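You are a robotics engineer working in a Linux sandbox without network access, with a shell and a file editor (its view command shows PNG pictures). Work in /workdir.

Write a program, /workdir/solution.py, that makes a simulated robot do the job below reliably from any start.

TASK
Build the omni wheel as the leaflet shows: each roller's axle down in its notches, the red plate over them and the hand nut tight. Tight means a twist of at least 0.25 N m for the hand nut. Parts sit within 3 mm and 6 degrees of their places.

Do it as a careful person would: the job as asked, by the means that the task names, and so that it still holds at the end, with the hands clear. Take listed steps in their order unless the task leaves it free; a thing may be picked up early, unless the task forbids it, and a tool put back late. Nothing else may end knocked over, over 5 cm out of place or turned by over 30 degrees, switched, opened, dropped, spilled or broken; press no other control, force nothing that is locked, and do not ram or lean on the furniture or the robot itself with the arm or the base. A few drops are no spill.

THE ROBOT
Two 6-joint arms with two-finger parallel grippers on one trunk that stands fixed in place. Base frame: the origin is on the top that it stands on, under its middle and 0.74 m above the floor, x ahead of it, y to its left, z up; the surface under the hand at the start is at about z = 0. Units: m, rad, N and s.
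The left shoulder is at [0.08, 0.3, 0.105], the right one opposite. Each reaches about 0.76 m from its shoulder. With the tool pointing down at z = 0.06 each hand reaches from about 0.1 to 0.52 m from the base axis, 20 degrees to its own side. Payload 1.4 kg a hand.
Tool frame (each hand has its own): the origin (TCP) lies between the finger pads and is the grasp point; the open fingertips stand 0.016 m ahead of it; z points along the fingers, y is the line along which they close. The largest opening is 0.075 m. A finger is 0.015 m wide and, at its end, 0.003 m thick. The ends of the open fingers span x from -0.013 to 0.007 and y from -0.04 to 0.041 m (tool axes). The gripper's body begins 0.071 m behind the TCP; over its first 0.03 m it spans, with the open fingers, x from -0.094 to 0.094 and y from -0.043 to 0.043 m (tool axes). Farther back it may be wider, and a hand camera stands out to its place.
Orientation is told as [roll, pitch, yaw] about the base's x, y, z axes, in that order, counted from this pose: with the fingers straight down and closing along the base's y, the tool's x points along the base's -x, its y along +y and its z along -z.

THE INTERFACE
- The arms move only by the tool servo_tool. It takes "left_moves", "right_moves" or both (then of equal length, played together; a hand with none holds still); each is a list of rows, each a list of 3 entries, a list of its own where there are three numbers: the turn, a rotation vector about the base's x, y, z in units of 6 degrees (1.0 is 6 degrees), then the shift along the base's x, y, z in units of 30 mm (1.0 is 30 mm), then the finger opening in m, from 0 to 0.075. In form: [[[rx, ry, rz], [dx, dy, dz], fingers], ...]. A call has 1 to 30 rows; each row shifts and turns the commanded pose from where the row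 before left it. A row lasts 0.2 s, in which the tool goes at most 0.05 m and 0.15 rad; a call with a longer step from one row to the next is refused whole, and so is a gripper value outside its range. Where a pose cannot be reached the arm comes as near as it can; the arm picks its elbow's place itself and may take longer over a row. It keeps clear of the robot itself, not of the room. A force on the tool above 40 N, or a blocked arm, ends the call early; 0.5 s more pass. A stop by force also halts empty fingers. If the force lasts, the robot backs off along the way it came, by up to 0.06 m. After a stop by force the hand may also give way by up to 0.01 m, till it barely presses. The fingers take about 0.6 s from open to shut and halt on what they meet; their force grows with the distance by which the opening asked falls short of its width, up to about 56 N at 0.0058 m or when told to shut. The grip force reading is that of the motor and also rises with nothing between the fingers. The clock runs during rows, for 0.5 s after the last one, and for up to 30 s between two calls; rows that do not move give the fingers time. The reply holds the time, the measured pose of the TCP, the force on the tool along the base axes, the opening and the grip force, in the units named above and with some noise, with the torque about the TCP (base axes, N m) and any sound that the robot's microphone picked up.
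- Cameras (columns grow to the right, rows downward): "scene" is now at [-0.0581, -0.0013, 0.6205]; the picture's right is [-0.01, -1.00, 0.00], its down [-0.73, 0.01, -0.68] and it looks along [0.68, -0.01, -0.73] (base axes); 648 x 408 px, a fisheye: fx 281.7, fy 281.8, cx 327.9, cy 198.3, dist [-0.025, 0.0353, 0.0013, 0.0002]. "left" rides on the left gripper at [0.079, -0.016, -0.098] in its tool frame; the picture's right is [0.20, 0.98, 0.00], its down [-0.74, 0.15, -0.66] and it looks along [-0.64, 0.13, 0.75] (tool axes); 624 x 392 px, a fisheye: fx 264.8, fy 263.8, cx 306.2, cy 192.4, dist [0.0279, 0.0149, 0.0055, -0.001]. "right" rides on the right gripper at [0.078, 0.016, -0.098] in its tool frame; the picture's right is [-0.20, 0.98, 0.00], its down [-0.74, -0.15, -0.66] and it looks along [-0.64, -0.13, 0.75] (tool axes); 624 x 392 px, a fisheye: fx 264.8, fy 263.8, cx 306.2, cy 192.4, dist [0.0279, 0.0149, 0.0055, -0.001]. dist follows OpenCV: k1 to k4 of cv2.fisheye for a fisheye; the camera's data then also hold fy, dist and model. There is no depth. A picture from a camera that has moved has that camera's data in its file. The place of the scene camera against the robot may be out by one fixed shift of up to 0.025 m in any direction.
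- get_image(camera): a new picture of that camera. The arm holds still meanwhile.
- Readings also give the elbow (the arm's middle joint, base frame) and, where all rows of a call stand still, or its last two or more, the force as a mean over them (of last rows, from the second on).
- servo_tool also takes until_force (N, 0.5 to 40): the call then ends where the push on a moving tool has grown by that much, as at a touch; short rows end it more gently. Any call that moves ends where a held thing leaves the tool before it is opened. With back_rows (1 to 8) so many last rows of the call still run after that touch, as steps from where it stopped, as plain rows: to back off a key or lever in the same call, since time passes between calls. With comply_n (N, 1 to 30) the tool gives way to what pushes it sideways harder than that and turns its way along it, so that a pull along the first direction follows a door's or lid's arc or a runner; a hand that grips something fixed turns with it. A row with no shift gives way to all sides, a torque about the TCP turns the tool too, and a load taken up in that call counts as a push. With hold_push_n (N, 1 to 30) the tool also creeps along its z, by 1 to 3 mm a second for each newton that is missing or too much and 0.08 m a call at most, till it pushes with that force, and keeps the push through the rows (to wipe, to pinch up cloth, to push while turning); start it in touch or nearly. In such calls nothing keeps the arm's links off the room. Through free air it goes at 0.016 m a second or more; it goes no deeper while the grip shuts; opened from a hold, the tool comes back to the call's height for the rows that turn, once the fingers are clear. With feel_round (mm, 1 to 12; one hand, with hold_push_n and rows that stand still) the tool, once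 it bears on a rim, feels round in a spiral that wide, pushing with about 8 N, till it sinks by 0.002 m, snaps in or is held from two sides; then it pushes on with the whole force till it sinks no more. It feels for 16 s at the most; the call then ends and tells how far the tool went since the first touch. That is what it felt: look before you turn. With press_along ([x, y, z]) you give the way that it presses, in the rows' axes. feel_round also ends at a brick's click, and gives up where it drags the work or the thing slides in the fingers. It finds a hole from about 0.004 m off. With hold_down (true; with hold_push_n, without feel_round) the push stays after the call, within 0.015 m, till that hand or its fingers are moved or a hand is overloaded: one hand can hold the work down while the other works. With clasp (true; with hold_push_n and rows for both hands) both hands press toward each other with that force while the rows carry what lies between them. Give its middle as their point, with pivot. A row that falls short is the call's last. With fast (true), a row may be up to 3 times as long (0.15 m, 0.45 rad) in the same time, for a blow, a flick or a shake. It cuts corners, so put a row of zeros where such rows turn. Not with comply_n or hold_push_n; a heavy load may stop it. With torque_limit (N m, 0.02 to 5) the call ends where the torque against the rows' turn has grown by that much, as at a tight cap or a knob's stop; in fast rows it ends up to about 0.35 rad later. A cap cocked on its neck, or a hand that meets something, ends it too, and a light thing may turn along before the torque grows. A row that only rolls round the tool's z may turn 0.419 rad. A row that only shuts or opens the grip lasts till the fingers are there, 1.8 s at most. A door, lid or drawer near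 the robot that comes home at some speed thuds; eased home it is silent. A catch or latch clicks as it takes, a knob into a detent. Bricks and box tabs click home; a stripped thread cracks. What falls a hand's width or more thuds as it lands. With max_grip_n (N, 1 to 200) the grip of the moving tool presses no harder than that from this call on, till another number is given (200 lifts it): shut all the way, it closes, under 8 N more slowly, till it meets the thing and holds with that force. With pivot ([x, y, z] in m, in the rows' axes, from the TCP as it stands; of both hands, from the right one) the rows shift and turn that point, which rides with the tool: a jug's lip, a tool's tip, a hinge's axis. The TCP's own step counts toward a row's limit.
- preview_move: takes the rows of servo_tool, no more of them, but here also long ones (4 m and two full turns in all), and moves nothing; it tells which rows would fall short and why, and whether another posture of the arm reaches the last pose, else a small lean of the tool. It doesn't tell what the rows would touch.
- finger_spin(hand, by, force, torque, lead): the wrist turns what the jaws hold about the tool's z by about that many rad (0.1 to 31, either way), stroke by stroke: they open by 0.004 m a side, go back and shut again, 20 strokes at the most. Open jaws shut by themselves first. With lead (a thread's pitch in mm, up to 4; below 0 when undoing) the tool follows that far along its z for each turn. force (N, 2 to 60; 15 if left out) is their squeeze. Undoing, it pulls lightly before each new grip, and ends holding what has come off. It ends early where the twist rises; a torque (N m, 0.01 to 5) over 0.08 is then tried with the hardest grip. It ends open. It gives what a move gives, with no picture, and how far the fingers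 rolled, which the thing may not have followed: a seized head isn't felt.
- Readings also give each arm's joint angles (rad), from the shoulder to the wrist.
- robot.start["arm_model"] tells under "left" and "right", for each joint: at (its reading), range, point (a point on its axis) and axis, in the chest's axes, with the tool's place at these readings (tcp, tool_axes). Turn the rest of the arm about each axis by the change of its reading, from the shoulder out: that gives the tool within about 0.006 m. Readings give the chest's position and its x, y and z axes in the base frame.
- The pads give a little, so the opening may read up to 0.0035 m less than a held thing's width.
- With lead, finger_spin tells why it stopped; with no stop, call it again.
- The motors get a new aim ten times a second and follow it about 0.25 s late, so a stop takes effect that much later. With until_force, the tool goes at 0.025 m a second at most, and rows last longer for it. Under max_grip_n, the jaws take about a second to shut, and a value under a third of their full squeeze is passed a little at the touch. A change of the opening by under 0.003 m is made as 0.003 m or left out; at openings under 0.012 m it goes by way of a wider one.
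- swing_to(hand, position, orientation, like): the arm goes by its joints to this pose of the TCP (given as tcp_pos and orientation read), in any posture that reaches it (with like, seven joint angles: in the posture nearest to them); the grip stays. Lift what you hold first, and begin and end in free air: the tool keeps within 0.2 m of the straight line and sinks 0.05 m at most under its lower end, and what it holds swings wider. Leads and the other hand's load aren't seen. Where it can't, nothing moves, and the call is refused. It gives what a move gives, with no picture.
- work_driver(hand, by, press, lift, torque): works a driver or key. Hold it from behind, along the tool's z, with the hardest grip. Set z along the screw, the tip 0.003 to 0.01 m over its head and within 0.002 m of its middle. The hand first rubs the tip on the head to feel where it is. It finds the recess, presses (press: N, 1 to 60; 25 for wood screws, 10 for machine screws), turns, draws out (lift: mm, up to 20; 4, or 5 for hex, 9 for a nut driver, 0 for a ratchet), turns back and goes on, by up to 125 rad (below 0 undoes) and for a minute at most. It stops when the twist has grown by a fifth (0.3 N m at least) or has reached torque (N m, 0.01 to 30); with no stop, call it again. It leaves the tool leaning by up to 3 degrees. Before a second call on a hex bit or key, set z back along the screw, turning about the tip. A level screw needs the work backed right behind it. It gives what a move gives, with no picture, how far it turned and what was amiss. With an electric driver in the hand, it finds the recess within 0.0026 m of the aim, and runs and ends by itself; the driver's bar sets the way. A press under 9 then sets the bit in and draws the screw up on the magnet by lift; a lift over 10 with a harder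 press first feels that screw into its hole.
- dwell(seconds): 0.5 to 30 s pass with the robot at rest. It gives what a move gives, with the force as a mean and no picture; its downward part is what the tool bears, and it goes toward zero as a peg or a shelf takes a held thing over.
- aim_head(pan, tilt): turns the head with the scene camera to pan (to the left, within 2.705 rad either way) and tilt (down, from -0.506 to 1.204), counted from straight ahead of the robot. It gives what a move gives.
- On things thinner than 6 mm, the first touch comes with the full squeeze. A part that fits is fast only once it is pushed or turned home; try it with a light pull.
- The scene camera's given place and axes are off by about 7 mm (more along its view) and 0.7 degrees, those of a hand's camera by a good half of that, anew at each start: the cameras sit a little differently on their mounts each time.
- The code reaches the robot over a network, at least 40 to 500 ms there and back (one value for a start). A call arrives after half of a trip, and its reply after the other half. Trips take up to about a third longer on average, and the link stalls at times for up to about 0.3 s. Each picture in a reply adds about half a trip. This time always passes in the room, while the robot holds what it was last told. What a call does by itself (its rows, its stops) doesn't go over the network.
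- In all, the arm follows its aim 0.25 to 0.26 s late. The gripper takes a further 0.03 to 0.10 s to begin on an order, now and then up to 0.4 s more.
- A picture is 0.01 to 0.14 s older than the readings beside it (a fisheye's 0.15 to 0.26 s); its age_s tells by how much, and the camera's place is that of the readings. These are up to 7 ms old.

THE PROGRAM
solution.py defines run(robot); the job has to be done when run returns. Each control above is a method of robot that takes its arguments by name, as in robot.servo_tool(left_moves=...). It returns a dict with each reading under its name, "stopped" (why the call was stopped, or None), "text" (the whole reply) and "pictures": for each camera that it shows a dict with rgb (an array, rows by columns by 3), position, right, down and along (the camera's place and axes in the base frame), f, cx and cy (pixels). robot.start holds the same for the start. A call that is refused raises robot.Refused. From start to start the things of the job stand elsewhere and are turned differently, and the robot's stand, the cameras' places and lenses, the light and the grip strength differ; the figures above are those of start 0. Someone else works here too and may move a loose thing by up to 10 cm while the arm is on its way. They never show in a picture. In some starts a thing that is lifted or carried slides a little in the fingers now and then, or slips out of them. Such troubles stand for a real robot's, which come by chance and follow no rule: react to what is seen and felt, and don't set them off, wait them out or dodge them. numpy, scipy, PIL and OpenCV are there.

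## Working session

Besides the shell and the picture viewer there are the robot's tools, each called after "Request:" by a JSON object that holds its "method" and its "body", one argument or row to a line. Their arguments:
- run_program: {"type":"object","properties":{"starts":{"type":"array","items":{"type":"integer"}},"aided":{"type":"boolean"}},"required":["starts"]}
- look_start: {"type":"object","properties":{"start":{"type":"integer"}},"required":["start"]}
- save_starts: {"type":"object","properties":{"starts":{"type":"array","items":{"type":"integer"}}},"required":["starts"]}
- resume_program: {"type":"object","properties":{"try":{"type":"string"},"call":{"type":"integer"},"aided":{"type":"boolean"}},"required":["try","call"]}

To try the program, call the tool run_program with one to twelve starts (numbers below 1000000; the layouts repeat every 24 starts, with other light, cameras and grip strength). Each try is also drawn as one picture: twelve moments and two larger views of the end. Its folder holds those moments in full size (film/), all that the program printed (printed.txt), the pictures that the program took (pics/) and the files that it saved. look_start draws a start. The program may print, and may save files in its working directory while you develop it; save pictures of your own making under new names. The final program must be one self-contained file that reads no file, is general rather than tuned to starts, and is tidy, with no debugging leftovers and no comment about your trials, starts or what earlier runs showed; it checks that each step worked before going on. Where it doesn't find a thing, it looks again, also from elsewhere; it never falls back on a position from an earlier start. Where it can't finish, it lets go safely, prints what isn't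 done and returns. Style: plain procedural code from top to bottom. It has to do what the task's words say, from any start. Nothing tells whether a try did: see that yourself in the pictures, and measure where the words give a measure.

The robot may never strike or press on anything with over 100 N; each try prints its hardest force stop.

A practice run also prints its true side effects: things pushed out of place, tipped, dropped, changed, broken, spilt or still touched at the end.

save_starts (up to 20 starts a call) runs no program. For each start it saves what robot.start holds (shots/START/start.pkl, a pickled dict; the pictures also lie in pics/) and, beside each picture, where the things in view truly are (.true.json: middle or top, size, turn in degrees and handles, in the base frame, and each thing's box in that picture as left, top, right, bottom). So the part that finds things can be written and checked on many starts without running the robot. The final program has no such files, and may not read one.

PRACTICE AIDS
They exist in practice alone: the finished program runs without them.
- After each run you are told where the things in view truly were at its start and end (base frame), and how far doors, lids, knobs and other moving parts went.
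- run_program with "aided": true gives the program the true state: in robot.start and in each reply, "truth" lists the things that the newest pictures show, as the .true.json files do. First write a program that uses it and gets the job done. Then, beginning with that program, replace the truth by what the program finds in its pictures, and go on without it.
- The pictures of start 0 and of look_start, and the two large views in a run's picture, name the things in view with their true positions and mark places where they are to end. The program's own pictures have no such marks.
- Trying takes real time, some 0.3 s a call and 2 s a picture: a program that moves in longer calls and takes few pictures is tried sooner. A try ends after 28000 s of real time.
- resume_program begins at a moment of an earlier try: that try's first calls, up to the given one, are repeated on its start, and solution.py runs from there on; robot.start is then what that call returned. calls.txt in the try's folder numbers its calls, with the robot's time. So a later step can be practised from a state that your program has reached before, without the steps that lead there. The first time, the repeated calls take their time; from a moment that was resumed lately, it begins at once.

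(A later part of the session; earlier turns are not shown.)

View /workdir/runs/043_start193/film.png

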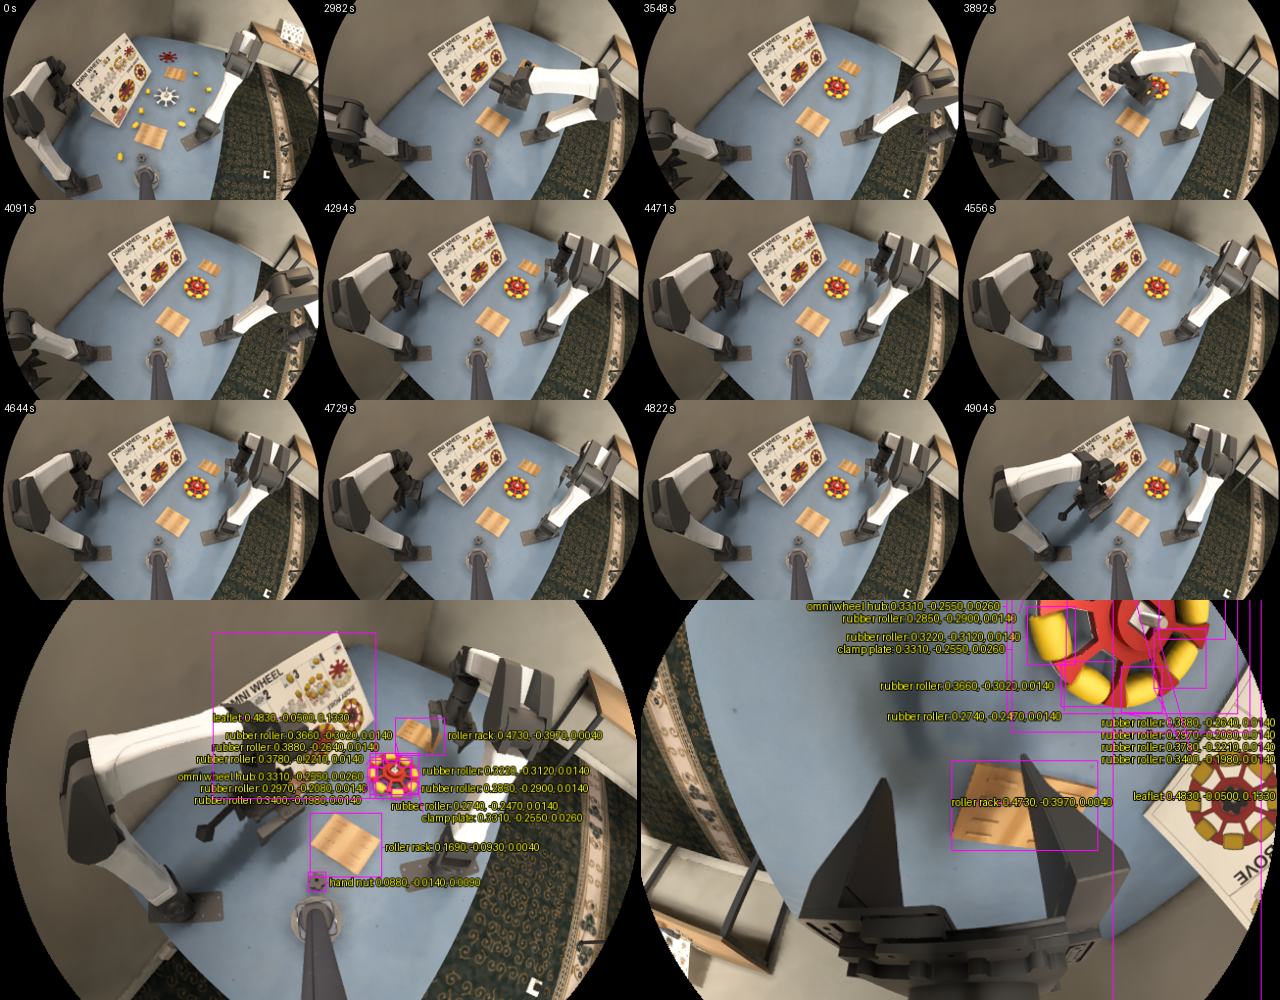

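```bash
cd /workdir; cat src/d_look.py
```

```text
# ---------------------------------------------------------------- looking with the head

def head_view(job):
    """A head picture in which the robot is masked, and so is all but the table once that is known."""
    picture = job["robot"].get_image(camera="scene")["pictures"]["scene"]
    view = prepare(picture, stated_camera(picture) @ job["head error"])
    balls = robot_balls(job, job["arms"])
    sphere = unit(np.column_stack(combinations(*[np.linspace(-1, 1, 4)] * 3)))
    view["hidden"] = mask_of(view, pose(), balls[:, None, :3] + balls[:, None, 3:] * sphere) | job["off table"]
    return view


def find_room(job):
    """Aims the head over the table, and finds the leaflet and the table's edges."""
    for pan, tilt in [(-0.15, 1.0), (0.2, 0.9), (-0.5, 0.9)]:
        command(job, "aim_head", pan=pan, tilt=tilt)
        command(job, "dwell", seconds=0.5)
        job.update({"head error": pose(), "off table": False})
        view = head_view(job)
        bare = dict(view, hidden=np.zeros_like(view["hidden"]))
        view["camera"] = true_head_camera(bare, [arm["stated"]["base"] for arm in job["arms"]])
        job["head error"] = inv(bare["camera"]) @ view["camera"]
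        job["leaflet"] = find_leaflet(view)
        if job["leaflet"] is not None:
            leaflet = grown(leaflet_mask(view, job["leaflet"]), 1)
            job["edges"] = find_table(dict(view, hidden=view["hidden"] | leaflet), job["leaflet"])
            ground = on_plane(view, np.dstack(np.indices(leaflet.shape)[::-1]), 0)
            job["off table"] = ~grown(~leaflet, 4) | (inside_table(job, ground) < -10 * MM)
            return
    raise RuntimeError("the leaflet and the table are not to be seen")


def inside_table(job, points):
    normals, distances = job["edges"]
    return np.min(distances - points @ normals.T, axis=-1)


def in_sight(view, kind, frame):
    """The share of a part that a picture would show."""
    return 1 - sample(view["hidden"], project(view, apply(frame, np.vstack(solid(kind)))), 1).mean()


def on_wheel(job, thing):
    """Whether a loose part lies on or against the wheel."""
    return bool(job["wheel"]) and apart(thing, job["wheel"]) < WHEEL_RADIUS + RADIUS[thing["kind"]] - 8 * MM


def strays(job, kind):
    return [thing for thing in job["things"] if thing["kind"] == kind and believable(thing) and on_wheel(job, thing)]


def note_parts(job, view, kind, middle, half):
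    """Brings the map of loose parts up to date. What a picture can't show stays where it was last seen."""
    def within(thing):
        place, distinct = thing["pose"][:3, 3], view["close"] or not on_wheel(job, thing)
        return distinct and abs(place[:2] - middle[:2]).max() < half and inside_table(job, place) > -10 * MM

    def outdated(thing):
        replaced = any(apart(thing, other) < 20 * MM for other in found)
        return thing["kind"] == kind and (replaced or within(thing) and in_sight(view, kind, thing["pose"]) > 0.9)

    if view["close"]:
        view = dict(view, hidden=view["hidden"] | leaflet_mask(view, job["leaflet"]))
    found = [thing for thing in find_parts(view, kind, middle, half) if within(thing)]
    job["things"] = found + [thing for thing in job["things"] if not outdated(thing)]


def survey(job, kinds=("roller", "plate", "nut")):
    """Looks over the whole table for the wheel, for loose parts and for bare places."""
    view, wheel = head_view(job), job["wheel"]
    found = find_parts(view, wheel["kind"] if wheel else "hub", *WHOLE_TABLE)
    found = [thing for thing in found if believable(thing) and thing["seen"] > 0.4]
    if found and (not wheel or apart(wheel, found[0]) > 25 * MM):
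        job["wheel"] = found[0]
    pixels = project(view, job["grid"])
    job["bare"] = np.where(sample(view["hidden"], pixels, 1) > 0, job["bare"], sample(view["table"], pixels) > 0.5)
    if job["wheel"]:
        rim = prism(circle(70 * MM), 10 * MM, 22 * MM)
        view["hidden"] |= mask_of(view, (found + [job["wheel"]])[0]["pose"], [rim])
    for kind in kinds:
        note_parts(job, view, kind, *WHOLE_TABLE)
    debug("survey", job, view)  #DBG


# ---------------------------------------------------------------- looking with a hand

def hand_view(job, arm):
    """A picture of a hand's camera, once it is still, in which the fingers and what they hold are masked."""
    for _ in range(5):
        picture = job["robot"].get_image(camera=arm["name"])["pictures"][arm["name"]]
        stated_mount = arm.setdefault("stated mount", inv(arm["read"]) @ stated_camera(picture))
        before, arm["read"] = arm["read"], stated_camera(picture) @ inv(stated_mount)
        if norm(difference(before, arm["read"])[0]) < 1.7 * MM:
            break
    view = prepare(picture, tool_of(arm) @ arm.setdefault("mount", stated_mount), close=True)
    load = [apply(arm["held"]["pose"], piece) for piece in solid(arm["held"]["kind"])] if arm["held"] else []
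    view["hidden"] = grown(mask_of(view, tool_of(arm), finger_solid(arm["width"]) + load), 3)
    return view


def find_mount(job, arm):
    """Finds how a camera truly sits on its hand, from where it sees the open fingers."""
    set_fingers(job, arm, WIDE_OPEN)
    for bearing in (70 * DEG, 0, -40 * DEG, 110 * DEG):
        view, edges = hand_view(job, arm), finger_outline(arm["width"])
        view["hidden"][:] = False
        fingers = fit_outline(view, "nut", lambda _: edges, tool_of(arm), [6 * MM] * 3 + [0.2 * DEG] * 3,
                              (20, 14, 10, 6, 3, 2, 1.5))
        debug("mount", arm, view, fingers)  #DBG
        if fingers["fit"] > 0.5:
            arm["mount"], arm["mount found"] = inv(fingers["pose"]) @ view["camera"], True
            return
        park(job, arm, bearing)
    raise RuntimeError(f"the {arm['name']} camera doesn't make out its fingers")


def learn(arm, view, found, mapped):
    """A Kalman step on the joints' errors and on the pose of a part that lies still. Gives that pose.

    Unless it is the part that this hand saw last, it is taken to lie level and near its place on the map.
    In the arm's ready posture, the place of its tool is taken as read.
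    """
    read, ready = joints_for(arm["stated"], arm["read"]), link_frames(arm["stated"], READY_JOINTS)[-1]
    spoked, covariance = found["kind"] in SPOKED, arm["covariance"]
    covariance[:6, :6] += np.eye(6) * (0.001**2 + 0.007**2 * norm(read - arm["last read"]))
    ray = np.r_[apply(inv(found["pose"]), view["camera"][:3, 3]), 0, 0, 0] * (0.003 if spoked else 0.012)
    noise = np.diag([0.25 * MM] * 3 + [0.2 * DEG if spoked else 2 * DEG] * 3) ** 2
    noise += np.outer(ray, ray) + 2 * found["covariance"]
    in_tool = arm["mount"] @ inv(view["camera"]) @ found["pose"]

    def offset(errors):
        return (ready - link_frames(arm["stated"], READY_JOINTS + errors)[-1])[..., :3, 3]

    def compare():
        errors = arm["errors"] + 1e-5 * np.eye(7, 6, -1)
        seen = pose(at=offset(errors)) @ link_frames(arm["stated"], read + errors)[-1] @ in_tool
        misses = np.array([to_vector(inv(arm["landmark"]) @ frame) for frame in seen])
        slopes = np.c_[(misses[0] - misses[1:]).T / 1e-5, np.eye(6)]
        return misses[0], slopes, inv(slopes @ covariance @ slopes.T + noise)

    miss, slopes, weight = compare()
    surprise = miss @ weight @ miss  #DBG
    if miss @ weight @ miss > 25:
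        arm["landmark"] = pose(turn(Z, heading(found["pose"])), [*mapped[:2, 3], REST_HEIGHT[found["kind"]]])
        miss = np.maximum(compare()[0], [-1, -1, 0, -1, -1, -1])
        doubt = np.maximum([4 * MM, 4 * MM, 0.7 * MM, 0.7 * DEG, 0.7 * DEG, 1], 0.7 * abs(miss))
        if found["kind"] in STUDDED:
            doubt[2:5] = 0.3 * MM, 0.1 * DEG, 0.1 * DEG
        covariance[6:], covariance[:, 6:] = 0, 0
        covariance[6:, 6:] = np.diag(doubt**2)
        miss, slopes, weight = compare()
    gain = covariance @ slopes.T @ weight
    covariance -= gain @ slopes @ covariance
    arm["covariance"] = (covariance + covariance.T) / 2
    arm["errors"] = arm["errors"] + gain[:6] @ miss
    arm["base"] = arm["stated"]["base"] + offset(arm["errors"])
    arm["landmark"] = arm["landmark"] @ from_vector(gain[6:] @ miss)
    arm["last read"], view["camera"] = read, tool_of(arm) @ arm["mount"]
    debug("learn", arm, view, found, miss, surprise)  #DBG
    return tool_of(arm) @ in_tool if spoked else arm["landmark"]


def measure_held(arm, view):
    """Finds how the part lies in the fingers. Tells whether the picture leaves no doubt about that."""
    held, tool = arm["held"], view["camera"] @ inv(arm["mount"])
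    kind, before, fingers = held["kind"], tool @ held["pose"], finger_solid(arm["width"])
    view = dict(view, hidden=grown(mask_of(view, tool, fingers), 3))
    unmoved = fit_outline(view, kind, outline_of(kind), before, [0.1 * MM] * 3 + [0.1 * DEG] * 3, (1.5,))["fit"] > 0.35
    if kind == "roller":
        view["hidden"] = grown(mask_of(view, tool, [piece[piece[:, 0] > 0] for piece in fingers]), 1)
    found, steady = measure(view, kind, before), measure(view, kind, before, play=0.1)
    if held["looks"] and steady["fit"] > found["fit"] - 0.04:
        found = steady
    if found["fit"] < 0.8 and not unmoved:
        found = max(found, measure(view, kind, before, (20, 14, 9, 6, 4, 3, 2, 1.5)), key=lambda thing: thing["fit"])
    debug("held", arm, view, found, {"fit": unmoved})  #DBG
    if believable(found) and (found["fit"] > 0.68 or not unmoved):
        shift, spin = difference(before, found["pose"])
        slid = norm(np.cross(shift, unit((before - view["camera"])[:3, 3]))) > 0.5 * MM or norm(spin) > 5 * DEG
        held["looks"] = 1 if slid else held["looks"] + 1
        held["pose"] = inv(tool) @ between(before, found["pose"], 1 / min(held["looks"], 3))
    return believable(found) or unmoved


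def is_seated(job, thing):
    """Whether a part that was seen is one of the rollers in the hub."""
    seats = (job["wheel"]["pose"] @ seat_of(np.arange(8)))[job["filled"] & (thing["kind"] == "roller")]
    return any(apart(thing, {"pose": seat}) < 9 * MM and abs(seat[:, 0] @ thing["pose"][:, 0]) > 0.97 for seat in seats)


def locate(job, arm, thing, view):
    """Measures a part in a picture of a hand's camera. Tells whether it is there."""
    kind = thing["kind"]
    found = [measure(view, kind, thing["pose"])]
    if found[0]["fit"] < 0.85 or is_seated(job, found[0]):
        found += find_parts(view, kind, thing["pose"][:3, 3], 0.05)
    found = [other for other in found
             if believable(other) and apart(thing, other) < 0.06 + RADIUS[kind] and not is_seated(job, other)]
    if not found:
        debug("missing", arm, view, thing)  #DBG
        return False
    found = min(found, key=lambda other: apart(thing, other) - 0.04 * other["fit"])
    alike = round((heading(thing["pose"]) - heading(found["pose"])) / SYMMETRY[kind]) * SYMMETRY[kind]
    found = measure(view, kind, found["pose"] @ pose(turn(Z, alike)), (1.5,))
    thing.update(found, pose=learn(arm, view, found, thing["pose"]))
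    return True


def look_at(job, arm, thing, view=None):
    """Measures a part and gives the picture. One that isn't there is struck off the map, and the step broken off."""
    view = view or hand_view(job, arm)
    if not locate(job, arm, thing, view):
        job["things"] = [other for other in job["things"] if other is not thing]
        raise RuntimeError(f"the {thing['kind']} is not where it was last seen")
    return view


def off_seat(view, seat, roller):
    """How far a roller lies from a seat, across the line of sight."""
    ray = unit(seat[:3, 3] - view["camera"][:3, 3])
    return norm([*np.cross(roller[:3, 3] - seat[:3, 3], ray), 15 * MM * np.cross(roller[:3, 0], seat[:3, 0]) @ ray])


def check_seats(job, view):
    """Notes which of the seats in sight hold a roller, and which rollers lie loose on or by the hub."""
    hub, askew = job["wheel"]["pose"], []
    seats = hub @ seat_of(np.arange(8))
    stud = mask_of(view, hub, [prism(circle(6 * MM), HUB_TOP, STUD_TOP)])
    view = dict(view, hidden=view["hidden"] | view["red"] | stud)
    for index, seat in enumerate(seats):
        if in_sight(view, "roller", seat) > 0.8 and unit(view["camera"][:3, 3] - seat[:3, 3])[2] > 0.77:
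            spread = [8 * MM] * 3 + [4 * DEG, 4 * DEG, 20 * DEG]
            roller = fit_outline(view, "roller", seated_outline, seat, spread, (3, 2, 1.5, 1.5))
            there = roller["fit"] > 0.5 and colour_match(view, "roller", seat)
            job["filled"][index] = there and off_seat(view, seat, roller["pose"]) < 1.5 * MM
            job["things"] = [thing for thing in job["things"] if apart(thing, {"pose": seat}) > 12 * MM]
            if there and not job["filled"][index]:
                askew.append(dict(roller, kind="roller", pose=seat))
            debug("seat", index, view, seat, dict(roller, fit=roller["fit"] * there))  #DBG
    for seat in [*seats[job["filled"]], *(roller["pose"] for roller in askew)]:
        view["hidden"] |= grown(mask_of(view, seat, solid("roller")), 3)
    note_parts(job, view, "roller", hub[:3, 3], 0.09)
    job["things"] += askew
    debug("seats", job)  #DBG


def nut_on_stud(job, view):
    """The pose of the nut, or None if it isn't on the stud."""
    yaw, height = combinations(np.arange(4) * 15 * DEG, NUT_SEAT + np.array([2, 8]) * MM)
    spread = [0.07 * MM, 0.07 * MM, 6 * MM, 0.2 * DEG, 0.2 * DEG, 20 * DEG]
    nut = max((fit_outline(view, "nut", outline_of("nut"), guess, spread, (8, 5, 3, 2, 1.5))
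               for guess in job["wheel"]["pose"] @ pose(turn(Z, yaw), np.outer(height, Z))), key=lambda fit: fit["fit"])
    debug("nut", job, view, nut)  #DBG
    inside = mask_of(view, nut["pose"], solid("nut")) & ~view["hidden"]
    return nut["pose"] if nut["fit"] > 0.42 and view["red"][inside].mean() < 0.4 else None


def inspect_wheel(job, arm, views):
    """Looks at the wheel from several sides, unless a part lies loose on it. That also trues up the arm."""
    yaw, pitch = combinations(np.arange(24) * 15 * DEG, [0, 15 * DEG, 30 * DEG])
    rolls, is_open = [], job["wheel"]["kind"] == "hub"
    for _ in range(views):
        middle = job["wheel"]["pose"][:3, 3] * (1, 1, 0) + HUB_TOP * Z
        tools = pose(turn(Z, yaw) @ turn(Y, pitch) @ DOWN, middle) @ pose(at=(-0.018, 0, -0.085))
        roll = joints_for(arm, tools)[:, 5]
        costs = effort(job, arm, tools, WIDE_OPEN) + 6 * abs(pitch - len(rolls) % 2 * 24 * DEG)
        costs += sum(5 * np.exp(-(roll - other) ** 2) for other in rolls)
        if not np.isfinite(costs.min()):
            raise RuntimeError("the hand can't get over the wheel")
        rolls.append(roll[costs.argmin()])
        travel(job, arm, tools[costs.argmin()])
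        view = hand_view(job, arm)
        if is_open and job["setbacks"]:
            note_parts(job, view, "plate", middle, 0.12)
            if strays(job, "plate"):
                raise RuntimeError("the plate lies loose on the hub")
        look_at(job, arm, job["wheel"], view)
        if is_open:
            check_seats(job, view)
            if strays(job, "roller"):
                break
    return view
```

```bash
cd /workdir; cat src/b_vision.py
```

```text
# ---------------------------------------------------------------- pictures

def stated_camera(picture):
    axes = np.transpose([picture["right"], picture["down"], picture["along"]])
    return pose(Rotation.from_matrix(axes).as_matrix(), picture["position"])


def prepare(picture, camera, close=False):
    """Adds colour masks to a picture, and for each kind of part a layer in which it is bright."""
    rgb = picture["rgb"].astype(np.float32)
    red, green, blue = cv2.split(rgb)
    low, high = np.minimum(np.minimum(red, green), blue), np.maximum(np.maximum(red, green), blue)
    view = dict(picture, camera=camera, close=close, warm=red - blue, hub=(low + red) / 2, nut=low - 1.5 * high,
                roller=green - blue - np.maximum(red - green, 0), plate=red - 1.25 * green + 0.25 * blue)
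    view["wheel"] = view["plate"] + 0.2 * low
    red, green, blue = cv2.split(cv2.GaussianBlur(rgb, (0, 0), 0.7))
    view["bright"] = high = np.maximum(np.maximum(red, green), blue)
    view["yellow"] = (2 * green - blue - high > 0.22 * high + 4) & (red > 0.95 * green)
    view["red"] = (red - green > 0.12 * high + 6) & (red - 2 * green + blue > 0.06 * high + 6)
    blueness = (blue - red) / (high + 10)
    view["blue"] = blueness > 0.6 * np.percentile(blueness, 97)
    white = np.percentile([red, green, blue], 99, axis=(1, 2))
    view["glare"] = high > 0.9 * (255 if close else white.max())
    view["table"] = view["blue"] | (blue / white[2] > np.maximum(red / white[0] - 0.012, 0.85))
    view["hidden"] = np.zeros(high.shape, bool)
    return view


def project(view, points):
    """The pixels at which a fisheye picture shows some points."""
    x, y, z = np.moveaxis(apply(inv(view["camera"]), points), -1, 0)
    off_axis = np.hypot(x, y) + 1e-12
    angle = np.arctan2(off_axis, z)
    scale = angle * np.polyval([*view["dist"][::-1], 1], np.minimum(angle, 1.7) ** 2) / off_axis
    return np.stack([view["cx"] + view["f"] * scale * x, view["cy"] + view["fy"] * scale * y], axis=-1)


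def on_plane(view, pixels, height):
    """The points at a given height that some pixels show."""
    flat = (np.asarray(pixels) - (view["cx"], view["cy"])) / (view["f"], view["fy"])
    angles = np.linspace(0, 1.7, 400)
    radii = angles * np.polyval([*view["dist"][::-1], 1], angles**2)
    angle = np.interp(norm(flat, axis=-1, keepdims=True), radii, angles)
    rays = np.concatenate([unit(flat) * np.sin(angle), np.cos(angle)], axis=-1) @ view["camera"][:3, :3].T
    eye = view["camera"][:3, 3]
    return eye + rays * (height - eye[2]) / np.minimum(rays[..., 2:], -1e-3)


def sample(layer, pixels, outside=0.0):
    places = np.reshape(pixels, (-1, 2)).T[::-1]
    return map_coordinates(layer, places, float, order=1, cval=outside).reshape(np.shape(pixels)[:-1])


def blurred(layer, pixels):
    return cv2.GaussianBlur(np.float32(layer), (0, 0), pixels)


def disc(radius):
    return cv2.getStructuringElement(cv2.MORPH_ELLIPSE, (2 * radius + 1, 2 * radius + 1))


def grown(mask, pixels):
    return cv2.dilate(np.uint8(mask), disc(pixels)) > 0


def mask_of(view, frame, pieces):
    """The pixels that a solid covers."""
    mask = np.zeros(view["hidden"].shape, np.uint8)
    for piece in pieces:
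        cv2.fillConvexPoly(mask, cv2.convexHull(np.int32(project(view, apply(frame, piece)).round())), 1)
    return mask > 0


def in_picture(view, frame, points, tangents):
    """An outline's pixels and its outward normals there."""
    pixels = project(view, apply(frame, points))
    ahead = unit(project(view, apply(frame, points + 1e-4 * tangents)) - pixels)
    return pixels, np.c_[-ahead[:, 1], ahead[:, 0]]


def find_edges(layer, pixels, normals, reach):
    """How far along each normal a layer falls, or a picture's colour changes, most steeply; and by how much."""
    offsets = np.arange(-reach - 1, reach + 1.01, 0.25)
    places = pixels[:, None] + offsets[:, None] * normals[:, None]
    profiles = np.dstack([sample(channel, places, np.nan) for channel in cv2.split(layer)])
    falls, offsets = np.nan_to_num(profiles[:, :-4] - profiles[:, 4:]), offsets[2:-2]
    falls = norm(falls, axis=-1) if layer.ndim == 3 else falls[..., 0]
    best = np.argmax(falls * np.exp(-0.5 * (offsets / reach) ** 2), axis=1)
    steepest = falls[np.arange(len(best)), best]
    weights = np.maximum(falls - 0.5 * steepest[:, None], 0) * (abs(offsets - offsets[best, None]) < 1.6)
    return weights @ offsets / (weights.sum(axis=1) + 1e-9), steepest


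def fit_outline(view, layer, outline, guess, spread, reaches=(5, 3, 2, 1.5, 1.5), ignore=False):
    """Moves a pose, by about the spread along and about its own axes, till its outline lies on edges.

    Gives the pose, its covariance, the share of the outline in sight, and how much of that fits.
    """
    frame, prior = guess, np.diag(1 / np.square(spread))
    for reach in reaches:
        points, tangents = outline(apply(inv(frame), view["camera"][:3, 3]))
        pixels, normals = in_picture(view, frame, points, tangents)
        offsets, falls = find_edges(view[layer], pixels, normals, reach)
        in_sight = sample(view["hidden"] | ignore, pixels, 1) == 0
        usable = in_sight * np.clip(falls / 4 - 0.5, 0, 1)
        slopes = np.stack([np.sum((project(view, apply(frame, points + 1e-5 * axis)) - pixels) * normals, axis=1)
                           for axis in (X, Y, Z)], axis=1) / 1e-5
        slopes = np.c_[slopes, np.cross(points, slopes)]
        moved, step = to_vector(inv(guess) @ frame), np.zeros(6)
        for tolerance in reach / np.array([1, 2, 3, 4, 4]):
            weighted = slopes.T * usable / (1 + ((offsets - slopes @ step) / tolerance) ** 2) / tolerance**2
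            covariance = inv(weighted @ slopes + prior)
            step = covariance @ (weighted @ offsets - prior @ moved)
        frame = frame @ from_vector(step)
    fitting = (usable > 0.3) & (abs(offsets - slopes @ step) < 0.7)
    return {"pose": frame, "covariance": covariance, "seen": in_sight.mean(),
            "fit": fitting.sum() / max(in_sight.sum(), 20)}


# ---------------------------------------------------------------- finding parts in a picture

def colour_match(view, kind, frame):
    """How well, from 0 to 1, the picture has a part's colour at a pose. In glare, rollers and wood look alike."""
    covered = mask_of(view, frame, solid(kind))
    inside, around = covered & ~view["hidden"], grown(covered, 5) & ~grown(covered, 1) & ~view["hidden"]
    if min(inside.sum(), around.sum()) < 12:
        return 0
    if kind == "nut":
        grey = abs(view["warm"]) < 0.35 * view["bright"] + 5
        dark = grey & (view["bright"] < 0.85 * np.median(view["bright"][around]))
        glinting = grey & (view["warm"] > np.median(view["warm"][around]) + 10) & view["close"]
        return max(dark[inside].mean() > 0.5, 0.8 * ((dark | glinting)[inside].mean() > 0.8))
    if kind in SPOKED:
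        return int((view["red"][inside].mean() > 0.4) == (kind != "hub"))
    if view["yellow"][inside].mean() > 0.15:
        stands_out = np.percentile(view[kind][inside], 75) > np.percentile(view[kind][around], 80) + 30
        return 1 if stands_out or view["close"] else 0.6
    pale = view["glare"] & (view[kind] > max(np.percentile(view[kind][around], 90), 0) + 10)
    return (pale[inside].mean() > 0.35) * (0.8 if view["close"] else 0.66)


def measure(view, kind, guess, reaches=(5, 3, 2, 1.5, 1.5), play=1.0):
    """Fits a part that rests near a guessed pose. The head camera is too far to tell height and tilt."""
    height, tilt = (8 * MM, 4 * DEG) if view["close"] else (1 * MM, 0.3 * DEG)
    in_front = grown(view["yellow"] | view["red"], 2) if kind == "hub" else False
    spread = np.array([20 * MM, 20 * MM, height, tilt, tilt, 20 * DEG]) * play
    thing = fit_outline(view, kind, outline_of(kind), guess, spread, reaches, in_front)
    if view["close"] and kind != "hub" and (kind not in SPOKED or thing["fit"] < 0.9):
        # In shadow and in glare, a part's own colour fades before its edge does.
        sharper = fit_outline(view, "rgb", outline_of(kind), thing["pose"], spread, (2.5, 2, 2))
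        thing = dict(sharper, fit=min(sharper["fit"], thing["fit"] + 0.15))
    if kind == "nut" and not view["close"]:  # from afar, many a dark corner looks like the nut
        thing["fit"] *= 0.3 + 0.45 * thing["seen"]
    return dict(thing, kind=kind, fit=thing["fit"] * colour_match(view, kind, thing["pose"]))


def believable(thing):
    return thing["fit"] > 0.62 and thing["seen"] > (0.15 if thing["kind"] == "hub" else 0.3)


def apart(thing, other):
    return norm(thing["pose"][:2, 3] - other["pose"][:2, 3])


def table_grid(middle, half, step, height=0.0):
    offsets = np.arange(-half, half + step / 2, step)
    x, y = np.meshgrid(middle[0] + offsets, middle[1] + offsets, indexing="ij")
    return np.dstack([x, y, np.full_like(x, height)])


def likely_places(view, kind, middle, half):
    """Places near the middle that show eight spokes, or a blob of a small part's size; best first."""
    grid = table_grid(middle, half + RADIUS[kind], 2 * MM, SEEN_HEIGHT[kind])
    pixels = project(view, grid)
    known = sample(view["hidden"], pixels, 1) == 0
    plan = sample(view[kind] * ~(view["yellow"] & (kind == "hub")), pixels)
    if kind in SPOKED:
        x, y, _ = np.moveaxis(table_grid((0, 0), WHEEL_RADIUS, 2 * MM), -1, 0)
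        pattern = np.exp(8j * np.arctan2(y, x)) * (abs(np.hypot(x, y) - 50 * MM) < 16 * MM)
        signs = np.tanh((plan - blurred(plan * known, 6) / (blurred(known, 6) + 1e-4)) / 15) * known
        match = np.hypot(cv2.filter2D(signs, -1, pattern.real), cv2.filter2D(signs, -1, pattern.imag))
        strength = match / abs(pattern).sum() / 0.09
    else:
        strength = blurred(cv2.morphologyEx(blurred(plan, 2), cv2.MORPH_TOPHAT, disc(15)) * known, 4) / 10
    peaks = (strength > 1) & (strength == cv2.dilate(strength, np.ones((11, 11))))
    return grid[peaks][np.argsort(-strength[peaks])][:3 if kind in SPOKED else 24]


def find_parts(view, kind, middle, half):
    """What may be parts of a kind within a square of the table, the best fitting first."""
    outline, eye, found = outline_of(kind), view["camera"][:3, 3], []
    downhill = -np.dstack(np.gradient(blurred(view[kind], 1.2 if view["close"] else 0.6))[::-1])
    downhill /= norm(downhill, axis=-1, keepdims=True) + 4
    shifts = table_grid((0, 0), (18 if view["close"] else 10.5) * MM, 1.5 * MM).reshape(-1, 3)
    for x, y, _ in likely_places(view, kind, middle, half):
        place, guesses = np.array([x, y, REST_HEIGHT[kind]]), []
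        rises = np.outer([-6, 0, 7, 15, 24, 33] if view["close"] else [0], eye - place) * MM / (eye - place)[2]
        for turned in pose(turn(Z, np.arange(12) / 12 * SYMMETRY[kind]), place):
            edges = outline(apply(inv(turned), eye))
            for guess in pose(at=rises) @ turned:
                pixels, normals = in_picture(view, guess, *edges)
                moves = project(view, guess[:3, 3] + shifts) - project(view, guess[:3, 3])
                slopes = cv2.remap(downhill, np.float32(pixels + moves[:, None]), None, cv2.INTER_LINEAR)
                contrasts = slopes.reshape(len(shifts), -1) @ normals.ravel() / len(normals)
                guesses.append((contrasts.max(), pose(at=shifts[contrasts.argmax()]) @ guess))
        reaches = (7, 5, 3, 2, 1.5, 1.5) if view["close"] else (2, 1.5, 1.5)
        thing = measure(view, kind, max(guesses, key=lambda scored: scored[0])[1], reaches)
        if view["close"] and 0.25 < thing["fit"] < 0.8:
            thing = measure(view, kind, thing["pose"], reaches)
        level = kind != "nut" or thing["pose"][2, 2] > np.cos(25 * DEG)
        if thing["fit"] > 0.4 and level and -0.025 < thing["pose"][2, 3] - REST_HEIGHT[kind] < 0.045:
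            found.append(thing)
    found.sort(key=lambda thing: -thing["fit"])
    return [thing for k, thing in enumerate(found) if all(apart(thing, other) > 18 * MM for other in found[:k])]


def square_turn(view, thing):
    """The turn, 0 or 45 degrees, that lays a hub's or plate's x axis square to its post or hole."""
    squares = [(10 * MM, HUB_TOP), (7.5 * MM, POST_TOP)] if thing["kind"] == "hub" else [(10.1 * MM, BOSS_TOP)]
    corners = np.array([[1, 1], [-1, 1], [-1, -1], [1, -1], [1, 1]])
    edges = along_lines([np.c_[half * corners, np.full(5, height)] for half, height in squares], 1 * MM)
    contrasts = []
    for angle in (0, 45 * DEG):
        pixels, normals = in_picture(view, thing["pose"] @ pose(turn(Z, angle)), *edges)
        layer = view[thing["kind"]]
        contrasts.append(np.sqrt(abs(sample(layer, pixels + normals) - sample(layer, pixels - normals))).mean())
    print("square", thing["kind"], np.round(contrasts, 2))  #DBG
    return 45 * DEG * np.argmax(contrasts)


# ---------------------------------------------------------------- the room, from the head camera

def true_head_camera(view, bases):
    """The head camera's pose, corrected by the edges of the plates that the arms stand on."""
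    eye = view["camera"][:3, 3]
    edge = np.array([[36, 45, 0], [36, 100, 0], [-36, 100, 0], [-36, 45, 0]]) * MM
    lines = [base - eye - np.sign(base[1]) * edge[k:k + 2] for base in bases for k in range(3)]
    edges = along_lines(lines, 5 * MM)
    found = fit_outline(view, "warm", lambda _: edges, pose(at=eye), [20 * MM] * 3 + [0.4 * DEG] * 3,
                        (14, 10, 6, 3, 2, 1.5))
    return pose(at=eye) @ inv(found["pose"]) @ view["camera"] if found["fit"] > 0.5 else view["camera"]


def leaflet_points(across, up):
    """Points on the leaflet's printed side; across runs from -1 to 1 and up from 0 to 1."""
    return np.stack(np.broadcast_arrays(across, up, up), axis=-1) * LEAFLET + 2 * MM * Z


def find_leaflet(view):
    """The pose of the leaflet's lower edge. It is a white, printed board that leans back on the blue table."""
    x, y, yaw = combinations(np.arange(0.15, 0.8, 0.02), np.arange(-0.55, 0.56, 0.02), np.arange(-170, -9, 5) * DEG)
    guesses = pose(turn(Z, yaw), np.c_[x, y, 0 * x])
    paper = view["hub"] + 2 * np.minimum(view["warm"], 0)
    view["paper"] = cv2.morphologyEx(paper, cv2.MORPH_CLOSE, np.ones((3, 3), np.uint8))
    paper, ink, table = blurred(view["paper"], 1.5) / 100, blurred(view["yellow"] | view["red"], 5), view["blue"]
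    across, up = np.linspace(-0.9, 0.9, 6), np.linspace(0.1, 0.9, 4)

    def rim(side, foot):
        return np.vstack([leaflet_points(across, foot), leaflet_points(across, 1 - foot),
                          leaflet_points(side, up), leaflet_points(-side, up)])

    def at(layer, points):
        return sample(layer, project(view, apply(guesses, points)))

    score = 4 * at(ink, leaflet_points(*combinations([-0.6, -0.1, 0.3, 0.7], [0.25, 0.7]))).mean(axis=1)
    score += (at(table, leaflet_points(across, -0.08)) - at(table, leaflet_points(across, 0.08))).mean(axis=1)
    likely = np.argsort(-score)[:6000]
    guesses = guesses[likely]
    score = score[likely] + 3 * np.tanh(at(paper, rim(0.94, 0.04)) - at(paper, rim(1.1, -0.07))).mean(axis=1)
    edges = along_lines([leaflet_points([-1, 1, 1, -1, -1], [0, 0, 1, 1, 0])], 10 * MM)
    spread = [30 * MM, 30 * MM, 3 * MM, 0.4 * DEG, 0.4 * DEG, 10 * DEG]
    fits = [fit_outline(view, "paper", lambda _: edges, guess, spread, (8, 5, 3, 2, 2))
            for guess in guesses[np.argsort(-score)[:6]]]
    found = max(fits, key=lambda fit: fit["fit"])
    if found["fit"] < 0.6:
        return None
    return pose(turn(Z, heading(found["pose"])), found["pose"][:3, 3] * (1, 1, 0))


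def leaflet_mask(view, leaflet):
    front = along_lines([leaflet_points([-1, 1, 1, -1, -1], [0, 0, 1, 1, 0])], 10 * MM)[0]
    mask = np.zeros(view["hidden"].shape, np.uint8)
    cv2.fillPoly(mask, [np.int32(project(view, apply(leaflet, front)))], 1)
    return mask > 0


def find_table(view, leaflet):
    """The table's edges as outward normals and distances; the first is the one along the wall."""
    grid = table_grid((0.4, 0), 1.1, 5 * MM)
    pixels = project(view, grid)
    outward = -np.dstack(np.gradient(blurred(sample(view["table"], pixels), 2)))
    on_edge = (norm(outward, axis=-1) > 0.03) & ~grown(sample(view["hidden"], pixels, 1) > 0, 3)
    inside = grid[~grown(sample(view["blue"], pixels) < 0.5, 3)]

    def edge(normal):
        steps = np.percentile(inside @ normal, 98) + np.arange(0, 0.4, 0.01)
        votes = np.histogram(grid[on_edge] @ normal, steps, weights=outward[on_edge] @ normal[:2])[0]
        return votes.max(), steps[votes.argmax()] + 5 * MM

    rectangles = [turn(Z, heading(leaflet) + (angle + np.arange(4) * 90) * DEG) @ X for angle in range(50, 131)]
    normals = max(rectangles, key=lambda rectangle: sum(edge(normal)[0] for normal in rectangle))
    support, distances = np.transpose([edge(normal) for normal in normals])
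    print("table", np.round(support), np.round(distances, 2), np.round(normals[0], 2))  #DBG
    return normals, np.where(support > 8, distances, [normals[0] @ leaflet[:3, 3] + 0.25, 1.5, 1.5, 1.5])
```

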